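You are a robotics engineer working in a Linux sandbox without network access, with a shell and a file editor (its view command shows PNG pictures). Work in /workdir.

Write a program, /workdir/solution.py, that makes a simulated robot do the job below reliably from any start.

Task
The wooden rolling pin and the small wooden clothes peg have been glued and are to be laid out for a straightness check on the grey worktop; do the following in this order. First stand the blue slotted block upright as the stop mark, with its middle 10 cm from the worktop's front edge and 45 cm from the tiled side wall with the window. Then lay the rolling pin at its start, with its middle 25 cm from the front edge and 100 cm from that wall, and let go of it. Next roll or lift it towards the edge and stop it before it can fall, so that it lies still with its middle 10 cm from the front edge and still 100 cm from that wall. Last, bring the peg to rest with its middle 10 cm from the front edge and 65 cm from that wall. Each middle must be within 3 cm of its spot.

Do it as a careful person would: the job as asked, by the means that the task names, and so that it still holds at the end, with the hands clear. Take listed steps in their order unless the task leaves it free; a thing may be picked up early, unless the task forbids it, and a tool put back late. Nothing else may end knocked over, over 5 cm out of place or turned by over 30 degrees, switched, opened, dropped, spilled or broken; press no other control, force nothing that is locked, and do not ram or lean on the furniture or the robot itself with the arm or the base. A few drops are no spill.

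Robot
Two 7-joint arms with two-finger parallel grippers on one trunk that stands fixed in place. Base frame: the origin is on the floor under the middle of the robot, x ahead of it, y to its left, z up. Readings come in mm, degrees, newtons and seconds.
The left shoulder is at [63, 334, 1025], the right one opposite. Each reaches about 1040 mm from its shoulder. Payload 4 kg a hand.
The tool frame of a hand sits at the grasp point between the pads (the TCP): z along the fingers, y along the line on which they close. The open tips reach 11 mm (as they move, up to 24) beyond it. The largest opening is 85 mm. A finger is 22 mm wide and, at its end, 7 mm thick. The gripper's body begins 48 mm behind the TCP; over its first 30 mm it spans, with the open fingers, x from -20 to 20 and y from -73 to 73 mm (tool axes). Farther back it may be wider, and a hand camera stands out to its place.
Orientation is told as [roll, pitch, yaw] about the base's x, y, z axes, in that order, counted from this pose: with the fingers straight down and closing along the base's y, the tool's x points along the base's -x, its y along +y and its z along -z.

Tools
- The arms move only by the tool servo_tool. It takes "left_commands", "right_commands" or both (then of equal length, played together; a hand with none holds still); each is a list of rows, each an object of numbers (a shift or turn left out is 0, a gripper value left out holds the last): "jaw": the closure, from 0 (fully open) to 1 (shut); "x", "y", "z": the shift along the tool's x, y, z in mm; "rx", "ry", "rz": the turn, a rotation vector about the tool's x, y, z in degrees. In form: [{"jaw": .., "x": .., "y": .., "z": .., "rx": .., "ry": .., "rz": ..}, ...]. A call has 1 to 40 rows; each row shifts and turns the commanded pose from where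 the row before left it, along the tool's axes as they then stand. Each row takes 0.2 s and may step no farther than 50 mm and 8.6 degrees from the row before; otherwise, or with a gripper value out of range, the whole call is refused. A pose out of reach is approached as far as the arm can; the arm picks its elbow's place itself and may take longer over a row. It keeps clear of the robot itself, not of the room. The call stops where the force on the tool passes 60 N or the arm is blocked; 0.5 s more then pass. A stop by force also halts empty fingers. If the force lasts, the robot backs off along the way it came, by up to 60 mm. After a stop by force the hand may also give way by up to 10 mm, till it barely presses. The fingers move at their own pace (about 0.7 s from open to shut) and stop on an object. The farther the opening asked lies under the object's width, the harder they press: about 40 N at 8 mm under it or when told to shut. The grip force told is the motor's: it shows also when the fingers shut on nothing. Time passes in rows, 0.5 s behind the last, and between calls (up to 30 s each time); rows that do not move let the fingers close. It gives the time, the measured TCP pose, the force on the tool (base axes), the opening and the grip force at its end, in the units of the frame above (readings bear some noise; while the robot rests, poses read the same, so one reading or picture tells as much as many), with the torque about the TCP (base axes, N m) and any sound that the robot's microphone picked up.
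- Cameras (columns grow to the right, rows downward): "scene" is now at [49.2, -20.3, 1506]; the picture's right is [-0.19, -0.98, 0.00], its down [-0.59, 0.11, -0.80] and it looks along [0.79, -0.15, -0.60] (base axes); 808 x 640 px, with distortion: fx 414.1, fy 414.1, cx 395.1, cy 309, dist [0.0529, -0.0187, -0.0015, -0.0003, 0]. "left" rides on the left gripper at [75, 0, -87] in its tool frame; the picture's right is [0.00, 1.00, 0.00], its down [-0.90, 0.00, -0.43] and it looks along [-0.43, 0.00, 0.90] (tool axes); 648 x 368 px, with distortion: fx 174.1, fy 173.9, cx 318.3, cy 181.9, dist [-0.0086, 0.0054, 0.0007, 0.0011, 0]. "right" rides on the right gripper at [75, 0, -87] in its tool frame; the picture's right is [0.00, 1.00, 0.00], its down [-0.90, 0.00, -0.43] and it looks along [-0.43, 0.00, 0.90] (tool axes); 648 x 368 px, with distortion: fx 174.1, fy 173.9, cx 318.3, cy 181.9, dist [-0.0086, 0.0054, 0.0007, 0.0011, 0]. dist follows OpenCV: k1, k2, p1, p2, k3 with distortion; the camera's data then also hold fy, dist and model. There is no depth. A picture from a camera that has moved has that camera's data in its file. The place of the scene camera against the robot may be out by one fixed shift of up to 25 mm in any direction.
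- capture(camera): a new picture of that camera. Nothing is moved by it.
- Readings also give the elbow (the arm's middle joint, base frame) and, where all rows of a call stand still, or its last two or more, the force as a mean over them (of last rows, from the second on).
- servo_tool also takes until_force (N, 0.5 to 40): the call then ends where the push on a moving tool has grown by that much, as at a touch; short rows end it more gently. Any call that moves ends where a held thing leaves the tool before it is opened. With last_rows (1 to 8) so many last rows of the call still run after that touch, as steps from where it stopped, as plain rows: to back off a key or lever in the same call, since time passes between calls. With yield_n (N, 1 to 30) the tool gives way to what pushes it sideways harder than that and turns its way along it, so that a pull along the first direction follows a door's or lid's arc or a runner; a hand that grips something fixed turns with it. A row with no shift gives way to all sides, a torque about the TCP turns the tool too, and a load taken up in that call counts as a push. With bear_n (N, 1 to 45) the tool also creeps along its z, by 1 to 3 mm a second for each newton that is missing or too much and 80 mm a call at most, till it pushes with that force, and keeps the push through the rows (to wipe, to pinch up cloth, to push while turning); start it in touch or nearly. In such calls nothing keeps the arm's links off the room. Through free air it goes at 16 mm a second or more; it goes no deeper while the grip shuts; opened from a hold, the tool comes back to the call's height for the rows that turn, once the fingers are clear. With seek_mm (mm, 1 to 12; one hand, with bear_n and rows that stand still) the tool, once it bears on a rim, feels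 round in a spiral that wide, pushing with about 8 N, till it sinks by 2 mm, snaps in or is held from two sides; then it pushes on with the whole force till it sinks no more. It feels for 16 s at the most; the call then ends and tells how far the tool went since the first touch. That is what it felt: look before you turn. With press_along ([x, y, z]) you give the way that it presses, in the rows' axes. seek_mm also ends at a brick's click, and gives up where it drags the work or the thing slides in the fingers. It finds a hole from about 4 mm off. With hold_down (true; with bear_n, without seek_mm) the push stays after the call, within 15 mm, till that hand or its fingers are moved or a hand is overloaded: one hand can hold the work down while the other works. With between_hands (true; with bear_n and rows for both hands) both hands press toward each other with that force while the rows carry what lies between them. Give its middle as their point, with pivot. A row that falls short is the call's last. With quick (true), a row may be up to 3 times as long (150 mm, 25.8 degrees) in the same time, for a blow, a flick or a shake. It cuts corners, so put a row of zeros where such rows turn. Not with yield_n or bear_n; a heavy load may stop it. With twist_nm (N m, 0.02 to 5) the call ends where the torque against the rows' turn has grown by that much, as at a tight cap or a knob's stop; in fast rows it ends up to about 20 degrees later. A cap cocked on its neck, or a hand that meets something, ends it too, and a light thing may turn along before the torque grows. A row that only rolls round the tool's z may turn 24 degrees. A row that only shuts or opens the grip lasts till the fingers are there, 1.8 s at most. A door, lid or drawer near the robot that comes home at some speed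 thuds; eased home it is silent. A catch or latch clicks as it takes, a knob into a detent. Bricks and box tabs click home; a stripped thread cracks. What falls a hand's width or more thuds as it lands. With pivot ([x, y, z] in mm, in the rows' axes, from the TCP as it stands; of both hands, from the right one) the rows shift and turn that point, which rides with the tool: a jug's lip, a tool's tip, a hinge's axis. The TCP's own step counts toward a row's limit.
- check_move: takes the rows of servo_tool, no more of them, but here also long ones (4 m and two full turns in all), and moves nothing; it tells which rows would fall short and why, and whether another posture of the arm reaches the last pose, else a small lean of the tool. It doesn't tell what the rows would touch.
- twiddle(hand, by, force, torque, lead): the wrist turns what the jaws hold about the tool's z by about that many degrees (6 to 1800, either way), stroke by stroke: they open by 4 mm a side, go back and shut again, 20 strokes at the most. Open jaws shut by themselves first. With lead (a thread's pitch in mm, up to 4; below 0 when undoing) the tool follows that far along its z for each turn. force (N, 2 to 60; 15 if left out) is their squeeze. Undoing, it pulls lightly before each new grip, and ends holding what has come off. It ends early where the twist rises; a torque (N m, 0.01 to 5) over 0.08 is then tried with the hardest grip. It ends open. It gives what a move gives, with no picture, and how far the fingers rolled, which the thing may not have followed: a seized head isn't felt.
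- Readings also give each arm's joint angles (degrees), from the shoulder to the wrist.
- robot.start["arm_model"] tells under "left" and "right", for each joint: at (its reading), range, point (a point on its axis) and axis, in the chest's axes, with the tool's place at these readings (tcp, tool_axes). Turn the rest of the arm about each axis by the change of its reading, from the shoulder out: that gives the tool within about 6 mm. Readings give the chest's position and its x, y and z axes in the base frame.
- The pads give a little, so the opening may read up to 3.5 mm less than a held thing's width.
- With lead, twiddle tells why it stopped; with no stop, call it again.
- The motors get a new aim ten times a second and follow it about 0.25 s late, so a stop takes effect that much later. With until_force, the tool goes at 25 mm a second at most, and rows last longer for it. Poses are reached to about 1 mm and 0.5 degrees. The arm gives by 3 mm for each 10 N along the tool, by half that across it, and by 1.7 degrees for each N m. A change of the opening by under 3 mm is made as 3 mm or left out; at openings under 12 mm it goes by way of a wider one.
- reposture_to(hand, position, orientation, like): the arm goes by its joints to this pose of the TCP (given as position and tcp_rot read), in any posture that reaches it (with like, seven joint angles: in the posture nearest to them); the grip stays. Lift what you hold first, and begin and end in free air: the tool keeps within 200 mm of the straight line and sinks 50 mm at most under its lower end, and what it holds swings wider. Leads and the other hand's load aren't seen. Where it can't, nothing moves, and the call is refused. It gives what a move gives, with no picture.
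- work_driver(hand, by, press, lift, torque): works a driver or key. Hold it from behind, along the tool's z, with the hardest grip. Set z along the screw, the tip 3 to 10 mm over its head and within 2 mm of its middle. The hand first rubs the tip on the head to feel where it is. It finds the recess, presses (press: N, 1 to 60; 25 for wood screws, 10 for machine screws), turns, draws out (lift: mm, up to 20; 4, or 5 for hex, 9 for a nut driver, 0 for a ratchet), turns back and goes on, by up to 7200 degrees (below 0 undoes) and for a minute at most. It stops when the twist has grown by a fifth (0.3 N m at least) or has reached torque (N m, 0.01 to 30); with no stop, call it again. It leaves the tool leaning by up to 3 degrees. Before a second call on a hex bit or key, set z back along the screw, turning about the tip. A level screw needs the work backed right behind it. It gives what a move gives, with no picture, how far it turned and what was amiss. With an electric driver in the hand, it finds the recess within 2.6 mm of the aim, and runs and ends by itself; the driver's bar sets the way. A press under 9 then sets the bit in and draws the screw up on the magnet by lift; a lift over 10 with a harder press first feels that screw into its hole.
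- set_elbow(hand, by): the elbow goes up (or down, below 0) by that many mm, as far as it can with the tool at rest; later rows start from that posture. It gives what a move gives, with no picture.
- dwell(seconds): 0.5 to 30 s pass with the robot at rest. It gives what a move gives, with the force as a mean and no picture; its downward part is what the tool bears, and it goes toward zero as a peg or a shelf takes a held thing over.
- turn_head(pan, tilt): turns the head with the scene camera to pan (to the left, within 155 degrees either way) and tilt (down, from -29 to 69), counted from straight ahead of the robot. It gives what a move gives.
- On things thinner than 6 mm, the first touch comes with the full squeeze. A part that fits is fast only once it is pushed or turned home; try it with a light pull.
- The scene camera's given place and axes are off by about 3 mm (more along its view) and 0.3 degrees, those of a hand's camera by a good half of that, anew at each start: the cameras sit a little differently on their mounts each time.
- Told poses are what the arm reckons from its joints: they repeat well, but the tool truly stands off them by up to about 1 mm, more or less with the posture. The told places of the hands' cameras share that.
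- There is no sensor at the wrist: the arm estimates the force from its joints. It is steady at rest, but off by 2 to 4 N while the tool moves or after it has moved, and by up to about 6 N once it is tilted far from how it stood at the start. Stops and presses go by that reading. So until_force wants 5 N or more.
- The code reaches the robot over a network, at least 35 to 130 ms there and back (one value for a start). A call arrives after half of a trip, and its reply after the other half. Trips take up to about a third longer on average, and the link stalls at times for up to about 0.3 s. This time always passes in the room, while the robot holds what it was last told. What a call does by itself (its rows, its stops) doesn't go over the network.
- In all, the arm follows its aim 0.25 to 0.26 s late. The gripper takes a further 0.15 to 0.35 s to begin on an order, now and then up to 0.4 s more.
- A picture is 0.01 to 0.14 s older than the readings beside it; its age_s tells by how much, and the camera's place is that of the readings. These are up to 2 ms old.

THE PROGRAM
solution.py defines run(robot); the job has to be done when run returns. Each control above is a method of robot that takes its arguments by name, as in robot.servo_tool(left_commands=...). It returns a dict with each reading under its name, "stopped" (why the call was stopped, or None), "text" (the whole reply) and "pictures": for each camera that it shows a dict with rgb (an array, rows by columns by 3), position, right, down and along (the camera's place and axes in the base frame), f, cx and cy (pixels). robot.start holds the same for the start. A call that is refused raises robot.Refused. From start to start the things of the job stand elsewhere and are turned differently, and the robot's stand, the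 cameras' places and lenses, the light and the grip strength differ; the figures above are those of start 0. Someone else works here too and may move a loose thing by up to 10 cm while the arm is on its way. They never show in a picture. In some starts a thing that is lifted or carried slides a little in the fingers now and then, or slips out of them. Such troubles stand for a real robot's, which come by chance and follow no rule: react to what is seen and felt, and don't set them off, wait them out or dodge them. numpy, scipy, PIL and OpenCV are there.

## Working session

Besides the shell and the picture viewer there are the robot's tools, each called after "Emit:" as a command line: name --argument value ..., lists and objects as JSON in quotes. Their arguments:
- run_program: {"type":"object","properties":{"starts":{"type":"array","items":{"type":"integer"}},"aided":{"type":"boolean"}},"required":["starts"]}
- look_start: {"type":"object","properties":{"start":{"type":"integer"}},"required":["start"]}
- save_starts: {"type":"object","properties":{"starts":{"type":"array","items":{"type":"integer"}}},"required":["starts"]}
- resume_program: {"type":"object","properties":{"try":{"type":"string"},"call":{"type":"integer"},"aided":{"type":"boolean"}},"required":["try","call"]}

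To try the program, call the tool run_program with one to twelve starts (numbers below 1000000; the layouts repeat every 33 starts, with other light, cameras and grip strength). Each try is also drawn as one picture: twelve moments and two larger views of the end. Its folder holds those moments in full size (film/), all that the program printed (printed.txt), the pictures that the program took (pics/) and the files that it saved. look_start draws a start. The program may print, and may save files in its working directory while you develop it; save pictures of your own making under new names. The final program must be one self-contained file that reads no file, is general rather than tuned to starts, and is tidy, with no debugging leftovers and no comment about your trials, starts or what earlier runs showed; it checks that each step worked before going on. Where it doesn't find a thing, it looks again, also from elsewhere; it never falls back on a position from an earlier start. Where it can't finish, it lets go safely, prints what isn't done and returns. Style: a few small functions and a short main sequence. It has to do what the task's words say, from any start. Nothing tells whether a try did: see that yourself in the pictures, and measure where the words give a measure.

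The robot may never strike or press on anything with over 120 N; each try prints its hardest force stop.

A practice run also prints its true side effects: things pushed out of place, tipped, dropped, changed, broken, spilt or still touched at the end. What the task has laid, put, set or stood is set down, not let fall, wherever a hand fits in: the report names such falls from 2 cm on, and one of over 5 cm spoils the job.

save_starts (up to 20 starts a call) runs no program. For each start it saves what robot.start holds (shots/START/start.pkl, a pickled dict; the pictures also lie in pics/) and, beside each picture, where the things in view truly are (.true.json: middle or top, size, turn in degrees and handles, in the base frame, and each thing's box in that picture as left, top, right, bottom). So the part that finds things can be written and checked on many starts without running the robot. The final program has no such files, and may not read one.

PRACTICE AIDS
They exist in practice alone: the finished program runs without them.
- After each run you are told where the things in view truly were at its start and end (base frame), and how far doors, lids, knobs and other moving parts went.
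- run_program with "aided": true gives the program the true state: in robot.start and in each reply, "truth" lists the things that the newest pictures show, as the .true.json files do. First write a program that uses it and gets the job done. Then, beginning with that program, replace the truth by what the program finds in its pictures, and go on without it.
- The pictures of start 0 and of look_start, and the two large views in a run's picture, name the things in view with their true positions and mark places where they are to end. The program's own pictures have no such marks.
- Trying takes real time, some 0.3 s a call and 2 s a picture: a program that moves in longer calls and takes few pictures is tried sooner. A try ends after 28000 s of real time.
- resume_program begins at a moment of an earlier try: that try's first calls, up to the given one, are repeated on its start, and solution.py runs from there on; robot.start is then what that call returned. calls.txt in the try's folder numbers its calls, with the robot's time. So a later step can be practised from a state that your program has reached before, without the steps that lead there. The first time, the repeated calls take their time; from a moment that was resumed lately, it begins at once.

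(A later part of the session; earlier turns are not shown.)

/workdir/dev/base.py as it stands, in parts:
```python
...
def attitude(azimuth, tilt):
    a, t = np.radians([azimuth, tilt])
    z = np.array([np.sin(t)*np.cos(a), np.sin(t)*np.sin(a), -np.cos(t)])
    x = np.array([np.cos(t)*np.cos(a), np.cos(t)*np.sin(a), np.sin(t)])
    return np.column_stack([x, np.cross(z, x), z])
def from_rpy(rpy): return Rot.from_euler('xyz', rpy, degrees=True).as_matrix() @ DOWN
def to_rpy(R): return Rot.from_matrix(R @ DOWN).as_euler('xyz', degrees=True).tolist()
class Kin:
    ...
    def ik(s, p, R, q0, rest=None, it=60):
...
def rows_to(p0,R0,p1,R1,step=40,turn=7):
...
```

View /workdir/pics/m2.png

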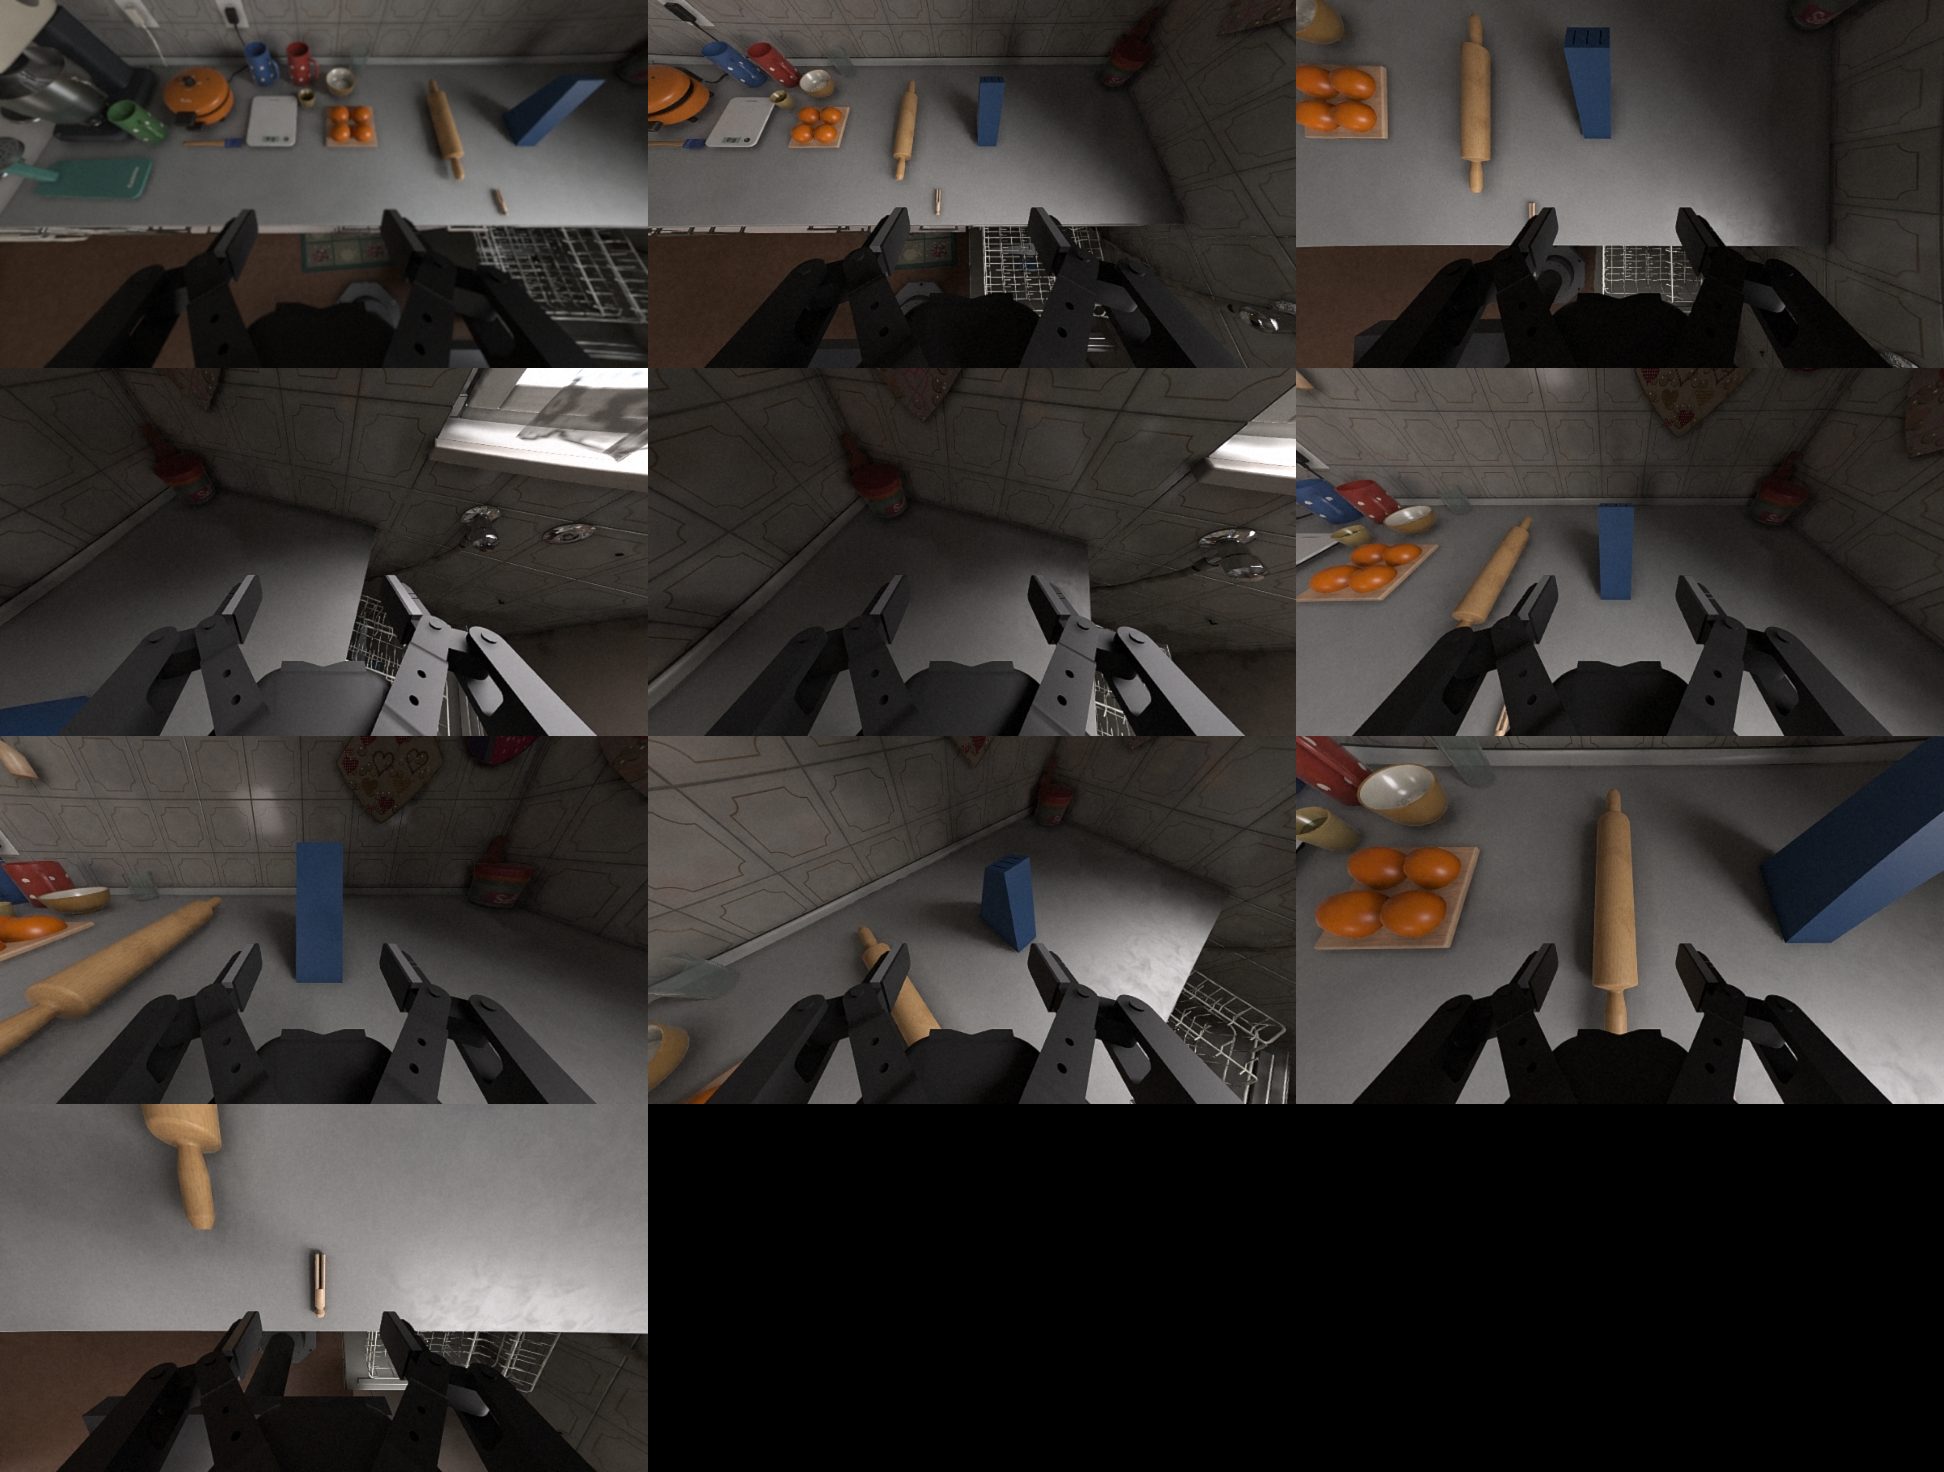

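View /workdir/pics/m3.png

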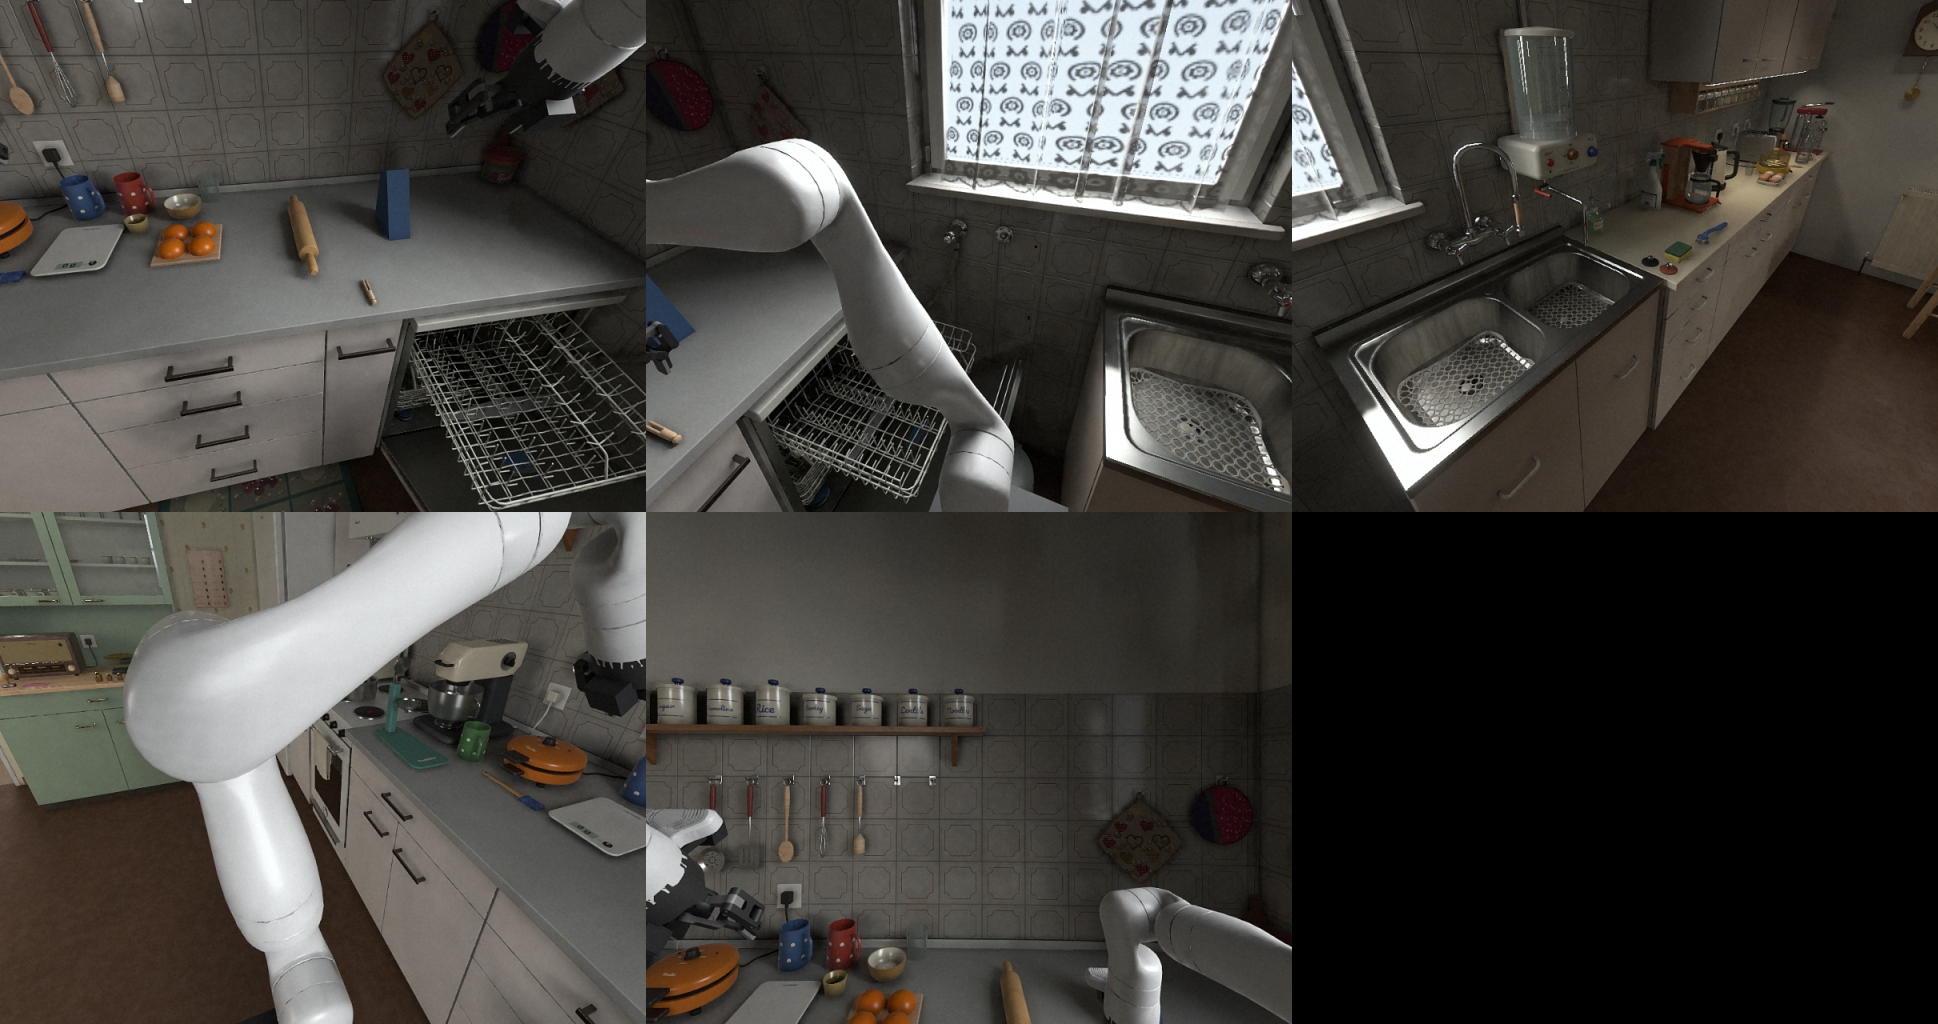

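```bash
cd /workdir; cat > dev/cam.py <<'E'
import numpy as np, cv2, json
def load(path):
    d=json.load(open(path[:-4]+'.json')); 
    d={k:(np.array(v) if isinstance(v,list) else v) for k,v in d.items()}
    d['rgb']=cv2.imread(path)[...,::-1].copy(); return d
def project(pic,P):
    P=np.asarray(P,float); A=np.array([pic['right'],pic['down'],pic['along']])
    c=(P-pic['position'])@A.T; z=np.maximum(c[...,2],1e-3)
    x=c[...,0]/z;y=c[...,1]/z;r=x*x+y*y
    k1,k2,p1,p2,k3=pic['dist']; g=1+r*(k1+r*(k2+r*k3))
    return np.stack([pic['f']*(x*g+2*p1*x*y+p2*(r+2*x*x))+pic['cx'],pic['fy']*(y*g+p1*(r+2*y*y)+2*p2*x*y)+pic['cy']],-1)
def ray(pic,uv):
    K=np.array([[pic['f'],0,pic['cx']],[0,pic['fy'],pic['cy']],[0,0,1]])
    n=cv2.undistortPoints(np.array(uv,float).reshape(-1,1,2),K,pic['dist']).reshape(-1,2)
    return n[:,:1]*pic['right']+n[:,1:]*pic['down']+pic['along']
def hit(pic,uv,axis,val):
    r=ray(pic,uv); t=(val-pic['position'][axis])/r[:,axis]
    return pic['position']+r*t[:,None]
def ortho(pic,o,e1,e2,n1,n2):
    g=np.array(o)+np.arange(n1)[None,:,None]*np.array(e1)+np.arange(n2)[:,None,None]*np.array(e2)
    uv=project(pic,g).astype(np.float32)
    return cv2.remap(pic['rgb'],uv[...,0],uv[...,1],cv2.INTER_CUBIC)
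E
cat > dev/t2.py <<'E'
import sys; sys.path.insert(0,'dev')
from cam import *
D='runs/004_start0/pics/'
ims=[]
for n in ['023_right','025_right','006_left','005_scene']:
    p=load(D+n+'.png')
    im=ortho(p,(787,-372,1130),(.5,0,0),(0,0,-.5),400,460)
    im=(255*(im/255.)**.6).astype(np.uint8)
    for x in range(0,400,40): cv2.line(im,(x,0),(x,460),(255,255,0),1) if x%200==0 else cv2.line(im,(x,0),(x,10),(255,255,0),1)
    cv2.rectangle(im,(64,48),(336,420),(255,0,0),1)
    ims.append(im)
a=np.hstack(ims)
p=load(D+'009_right.png')
b=ortho(p,(660,-57,947.5),(.3,0,0),(0,-.3,0),1600,400)
p=load(D+'027_right.png')
c=ortho(p,(554,-227,927),(.075,0,0),(0,-.075,0),1600,400)
cv2.imwrite('pics/a.png',np.vstack([a,b,c])[...,::-1])
E
python3 dev/t2.py
```

```text
(no output)
```

View /workdir/pics/a.png

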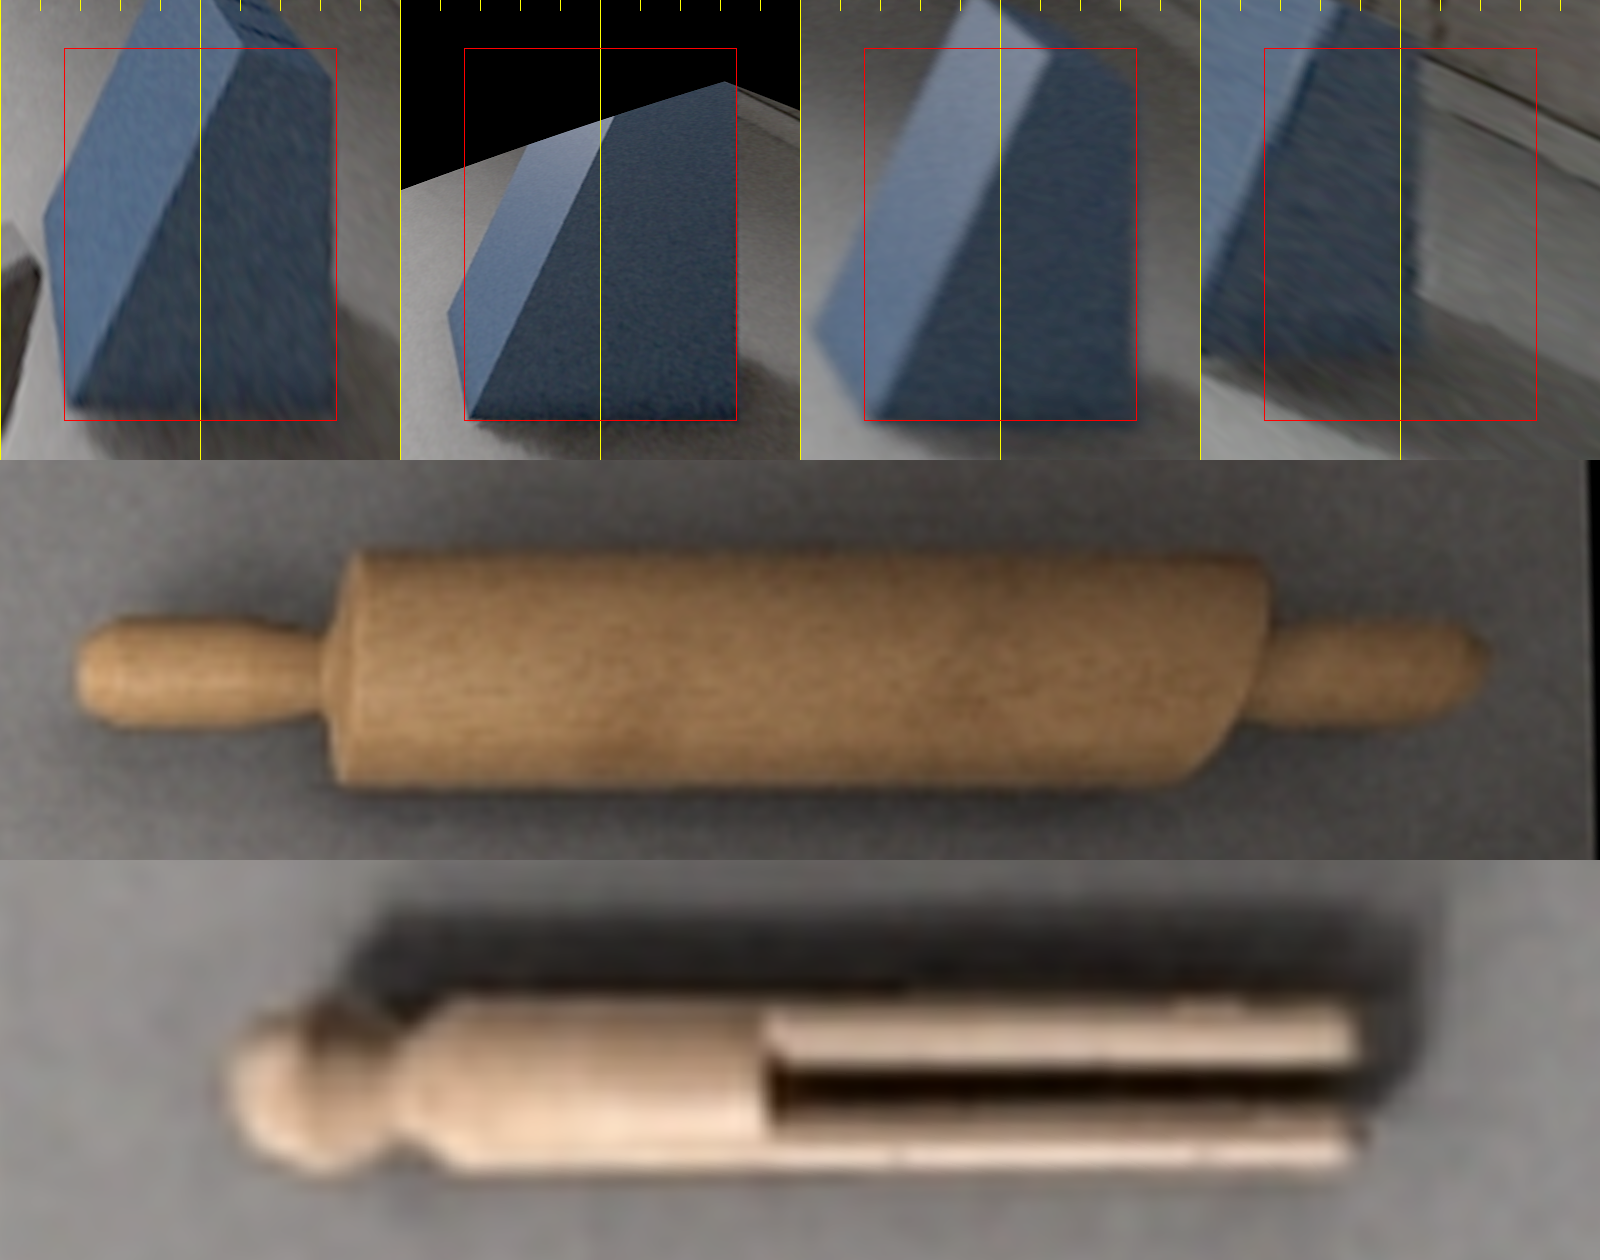

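```bash
cd /workdir; grep -E "^go|right_joint angles|right_elbow|right_position" runs/004_start0/printed.txt | cut -c1-100 | paste - - - - | tail -12 | cut -c1-250; cat > dev/x2.py <<'E'
def run(robot):
    st={'s':robot.start}
    K={s:Kin(robot.start,s) for s in ('left','right')}
    def show(tag,side,r):
        print(tag,'t',r['t'],'stop',r['stopped'],r[side+'_position'],r[side+'_tcp_rot'],'F',r[side+'_force'],'T',r[side+'_ft_torque'],'w',r[side+'_gripper_width'],r[side+'_grasp_force'],'q',r[side+'_joint angles'], [l for l in r['text'].split('\n') if 'sound' in l or 'heard' in l])
    def jump(side,p,az,t):
        p=np.array(p,float);R=attitude(az,t)
        sh=K[side].pts[1]; a=np.degrees(np.arctan2(p[1]-sh[1],p[0]-sh[0]))*K[side].axes[0][2]
        q,e=K[side].ik(p,R,[a,20,0,80,0,40,0])
        r=robot.reposture_to(hand=side,position=p.tolist(),orientation=to_rpy(R),like=q.tolist()); st['s']=r
    def go(side,p,az,t,step=40,turn=7,**kw):
        s=st['s']
        rows=rows_to(np.array(s[side+'_position']),from_rpy(s[side+'_tcp_rot']),np.array(p,float),attitude(az,t),step,turn)
        r=robot.servo_tool(**{side+'_commands':rows},**kw); st['s']=r
        show(f'go {np.round(p)} {az} {t}',side,r)
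    def jaw(side,w):
        r=robot.servo_tool(**{side+'_commands':[{'jaw':1-w/85}]}); st['s']=r; show(f'jaw {w}',side,r)
    def cap(c):
        r=robot.capture(camera=c); print('   truth',[(t['name'][:4],t['centre'],t.get('yaw'),t.get('tilt')) for t in r.get('truth',[]) if 'centre' in t and t['name'][:4] in('blue','roll','wood')])
    def dwell(s=0.5):
        r=robot.dwell(seconds=s); st['s']=r; show('dwell','right',r)
    jump('left',(500,334,1350),0,45)
    jump('right',(500,-334,1350),0,45)
    R='right'
    z=attitude(0,65)[:,2]; g=np.array([887+12,-406,1042.])
    go(R,g-110*z,0,65);cap(R)
    go(R,g,0,65,step=10,until_force=8);cap(R)
    dwell();jaw(R,0);dwell();cap(R)
    go(R,g+[0,0,12],0,65,step=5);dwell();cap(R)
    h=np.array([662,-550,1042.])
    go(R,h+[0,0,12],0,65,step=15);dwell();cap(R)
    go(R,h+[0,0,-5],0,65,step=2,until_force=6);dwell();cap(R)
    jaw(R,85);cap(R)
    go(R,h-110*z,0,65,step=15);cap(R)
    go(R,(550,-550,1250),0,45)
    z=attitude(0,42)[:,2]; g=np.array([893-7,-117,958.5])
    go(R,(750,-117,1200),0,42)
    go(R,g-110*z,0,42);cap(R)
    go(R,g,0,42,step=10,until_force=8);cap(R)
    dwell();jaw(R,0);dwell();cap(R)
    go(R,g+[0,0,12],0,42,step=5);dwell();cap(R)
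    h=np.array([793,0,958.5])
    go(R,h+[0,0,12],0,42,step=15);dwell();cap(R)
    go(R,h+[0,0,-5],0,42,step=2,until_force=6);dwell();cap(R)
    jaw(R,85);cap(R)
    go(R,h-110*z,0,42,step=15);cap(R);dwell(5);cap(R)
    z=attitude(0,33)[:,2]; g=np.array([795,0,955])
    go(R,g-110*z,0,33)
    go(R,g,0,33,step=10,until_force=8);cap(R)
    jaw(R,0);go(R,g+[0,0,12],0,33,step=5)
    go(R,(645,0,967),0,33,step=15);cap(R)
    go(R,(650,-5,967),90,33,turn=4);dwell();cap(R)
    go(R,(650,-5,950),90,33,step=2,until_force=6);dwell();cap(R)
    jaw(R,85);cap(R)
    go(R,(650,-60,1060),90,33,step=15);cap(R);dwell(10);cap(R)
    go(R,(600,-242,1060),0,10);jaw(R,40);cap(R)
    go(R,(612,-242,946),0,10,step=10,until_force=8);cap(R)
    jaw(R,0);dwell();cap(R)
    go(R,(612,-242,958),0,10,step=5);cap(R)
    go(R,(648,-350,958),0,10,step=15);cap(R)
    go(R,(648,-350,938),0,10,step=2,until_force=6);dwell();cap(R)
    jaw(R,40);cap(R)
    go(R,(630,-350,1060),0,10,step=15);cap(R);dwell(10);cap(R)
E
cat dev/base.py dev/x2.py > solution.py
```

```text
right_joint angles: [-2.7, -9.0, -1.0, 74.8, -1.3, 69.2, 1.3]	right_elbow: [-6.2, -331.8, 1440.1]	go (680, -450, 1250) 0 25 t: 18.2	right_position: [681.1, -449.8, 1251.0]
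right_joint angles: [-11.9, 32.9, 6.7, 27.9, -10.6, 94.9, 13.8]	right_elbow: [282.9, -383.0, 1376.9]	head pan, tilt: [-10.9, 36.7] [] ['stopped', 'text', 't', 'left_position', 'left_tcp_rot', 'left_for	go (600, -650, 1200) -70 60 t: 21.4
right_position: [599.7, -649.7, 1198.9]	right_joint angles: [18.5, 22.8, 41.1, 82.8, 43.1, 48.0, -75.6]	right_elbow: [221.1, -284.0, 1410.9]	head pan, tilt: [-11.0, 36.7] [] ['stopped', 'text', 't', 'left_position', 'left_tcp_rot', 'left_for
go (780, -650, 1200) -70 60 t: 23.4	right_position: [779.9, -649.4, 1198.3]	right_joint angles: [1.2, 51.3, 31.4, 29.0, 25.9, 69.3, -60.0]	right_elbow: [389.8, -329.2, 1285.0]
head pan, tilt: [-11.0, 36.7] [] ['stopped', 'text', 't', 'left_position', 'left_tcp_rot', 'left_for	go (680, -406, 1180) 0 70 t: 26.5	right_position: [678.9, -405.9, 1180.4]	right_joint angles: [20.2, 9.4, 39.0, 112.1, 62.7, -22.2, -60.3]
right_elbow: [130.9, -310.9, 1439.0]	head pan, tilt: [-11.0, 36.7] [] ['stopped', 'text', 't', 'left_position', 'left_tcp_rot', 'left_for	go (720, -406, 1040) 0 90 t: 28.5	right_position: [719.6, -406.6, 1039.9]
right_joint angles: [7.9, 43.3, 28.6, 124.6, 13.4, -78.9, -22.2]	right_elbow: [349.0, -296.0, 1329.0]	head pan, tilt: [-11.0, 36.7] [] ['stopped', 'text', 't', 'left_position', 'left_tcp_rot', 'left_for	go (720, -406, 1200) 0 70 t: 30.9
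right_position: [720.6, -406.0, 1200.6]	right_joint angles: [16.1, 13.4, 34.6, 102.5, 76.6, -19.9, -76.7]	right_elbow: [159.1, -307.9, 1432.9]	head pan, tilt: [-11.0, 36.7] [] ['stopped', 'text', 't', 'left_position', 'left_tcp_rot', 'left_for
go (800, -200, 1200) -40 60 t: 33.5	right_position: [801.2, -199.8, 1198.8]	right_joint angles: [38.3, 46.8, 29.4, 38.0, 32.1, 69.7, -66.8]	right_elbow: [305.9, -143.1, 1310.0]
head pan, tilt: [-11.0, 36.7] [] ['stopped', 'text', 't', 'left_position', 'left_tcp_rot', 'left_for	go (780, -117, 1060) 0 45 t: 35.8	right_position: [779.5, -118.0, 1060.4]	right_joint angles: [26.5, 35.2, 6.2, 71.3, 23.4, 33.7, -38.1]
right_elbow: [280.0, -226.1, 1368.0]	head pan, tilt: [-11.0, 36.7] [] ['stopped', 'text', 't', 'left_position', 'left_tcp_rot', 'left_for	go (614, -242, 1040) 0 10 t: 37.9	right_position: [614.5, -241.9, 1039.7]
right_joint angles: [6.2, 28.3, -6.3, 71.3, 5.2, 70.7, -12.7]	right_elbow: [258.0, -313.9, 1396.0]	head pan, tilt: [-11.0, 36.7] [] ['stopped', 'text', 't', 'left_position', 'left_tcp_rot', 'left_for	
```

Emit:
run_program --starts '[0]' --aided true

```text
start 0: the program ran to its end; ended at 155 s after 88 calls; force stops 0; side effects: none; picture: runs/005_start0/film.png
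truly, at the start (base frame, mm): blue slotted block middle [887.0, -406.0, 1013.0], turned -90.0 degrees; grey worktop top [890.0, 150.0, 920.0], turned -90.0 degrees; rolling pin middle [893.0, -117.0, 948.0], turned 0.0 degrees; wooden dolly peg middle [614.0, -242.0, 927.0], turned -90.0 degrees
truly, at the end (base frame, mm): blue slotted block middle [651.0, -551.0, 1013.0], turned -90.0 degrees; grey worktop top [890.0, 150.0, 920.0], turned -90.0 degrees; rolling pin middle [650.0, 0.0, 948.0], turned 90.0 degrees; wooden dolly peg middle [650.0, -349.0, 927.0], turned -90.0 degrees
truly, parts that move: top baking drawer slides from 0 (shut) to 400 (open) mm: 0 at the start, 0 to 0 on the way, 0 at the end; second baking drawer slides from 0 (shut) to 400 (open) mm: 0 at the start, 0 to 0 on the way, 0 at the end; kitchen scale tare button slides from 0 (shut) to 2 (open) mm: -0 at the start, -0 to -0 on the way, -0 at the end
 -0.3, -0.1] T [0.04, 0.04, -0.2] w 12.9 39.7 q [-18.2, 41.6, -51.5, 81.7, 39.3, 64.7, -38.6] []
   truth [('blue', [651.0, -551.0, 1013.0], -90.0, 0), ('roll', [650.0, 0.0, 948.0], 90.0, 0), ('wood', [614.0, -242.0, 927.0], -90.0, 0)]
go [ 612 -242  958] 0 10 t 134.1 stop None [612.3, -241.9, 957.6] [0.0, 10.2, -179.7] F [0.2, 0.3, -0.1] T [-0.03, -0.02, -0.05] w 12.9 40.1 q [-18.8, 41.2, -52.9, 80.9, 39.6, 66.0, -38.1] []
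   truth [('blue', [651.0, -551.0, 1013.0], -90.0, 0), ('roll', [650.0, 0.0, 948.0], 90.0, 0), ('wood', [615.0, -242.0, 938.0], -90.0, 0)]
go [ 648 -350  958] 0 10 t 136.6 stop None [647.4, -350.5, 959.0] [0.4, 10.0, 179.9] F [0.5, 0.8, 0.6] T [0.07, 0.11, -0.15] w 12.9 40.3 q [-28.3, 44.6, -52.7, 74.1, 39.5, 68.6, -24.8] []
   truth [('blue', [651.0, -551.0, 1013.0], -90.0, 0), ('roll', [650.0, 0.0, 948.0], 90.0, 0), ('wood', [650.0, -351.0, 940.0], -90.0, 1)]
go [ 648 -350  938] 0 10 t 139.5 stop stopped in row 10 (right hand): the force on the tool changed by as much as was asked; the commanded pose now lies on the row's line, as far along as the tool got [648.1, -348.8, 946.4] [-0.1, 10.0, 179.9] F [-1.2, 1.0, 1.2] T [-0.17, -0.11, 0.14] w 12.9 39.6 q [-28.3, 45.2, -52.1, 75.4, 39.6, 66.7, -25.2] []
dwell t 140.6 stop None [648.1, -348.9, 946.4] [-0.1, 10.1, 179.9] F [-1.1, 0.9, 0.8] T [-0.16, -0.12, 0.14] w 12.9 39.6 q [-28.3, 45.2, -52.1, 75.4, 39.6, 66.6, -25.2] []
   truth [('blue', [651.0, -551.0, 1013.0], -90.0, 0), ('roll', [650.0, 0.0, 948.0], 90.0, 0), ('wood', [650.0, -349.0, 927.0], -90.0, 0)]
jaw 40 t 142.2 stop None [648.1, -348.8, 946.4] [-0.1, 10.1, 179.9] F [-1.0, 0.8, 0.4] T [-0.16, -0.14, 0.15] w 39.4 0.2 q [-28.3, 45.2, -52.1, 75.4, 39.6, 66.6, -25.2] []
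   truth [('blue', [651.0, -551.0, 1013.0], -90.0, 0), ('roll', [650.0, 0.0, 948.0], 90.0, 0), ('wood', [650.0, -349.0, 927.0], -90.0, 0)]
go [ 630 -350 1060] 0 10 t 144.5 stop None [629.6, -349.7, 1060.9] [-0.1, 10.1, 179.9] F [-0.4, -0.3, 0.8] T [0.15, 0.02, 0.1] w 39.4 0.1 q [-28.8, 38.4, -55.8, 65.0, 34.3, 81.3, -20.0] []
   truth [('blue', [651.0, -551.0, 1013.0], -90.0, 0), ('roll', [650.0, 0.0, 948.0], 90.0, 0), ('wood', [650.0, -349.0, 927.0], -90.0, 0)]
dwell t 155.3 stop None [629.9, -349.9, 1060.1] [-0.1, 10.1, 179.9] F [-0.3, 0.0, 0.7] T [0.1, 0.05, 0.1] w 39.4 0.1 q [-28.8, 38.5, -55.7, 65.0, 34.3, 81.3, -20.1] []
   truth [('blue', [651.0, -551.0, 1013.0], -90.0, 0), ('roll', [650.0, 0.0, 948.0], 90.0, 0), ('wood', [650.0, -349.0, 927.0], -90.0, 0)]
```

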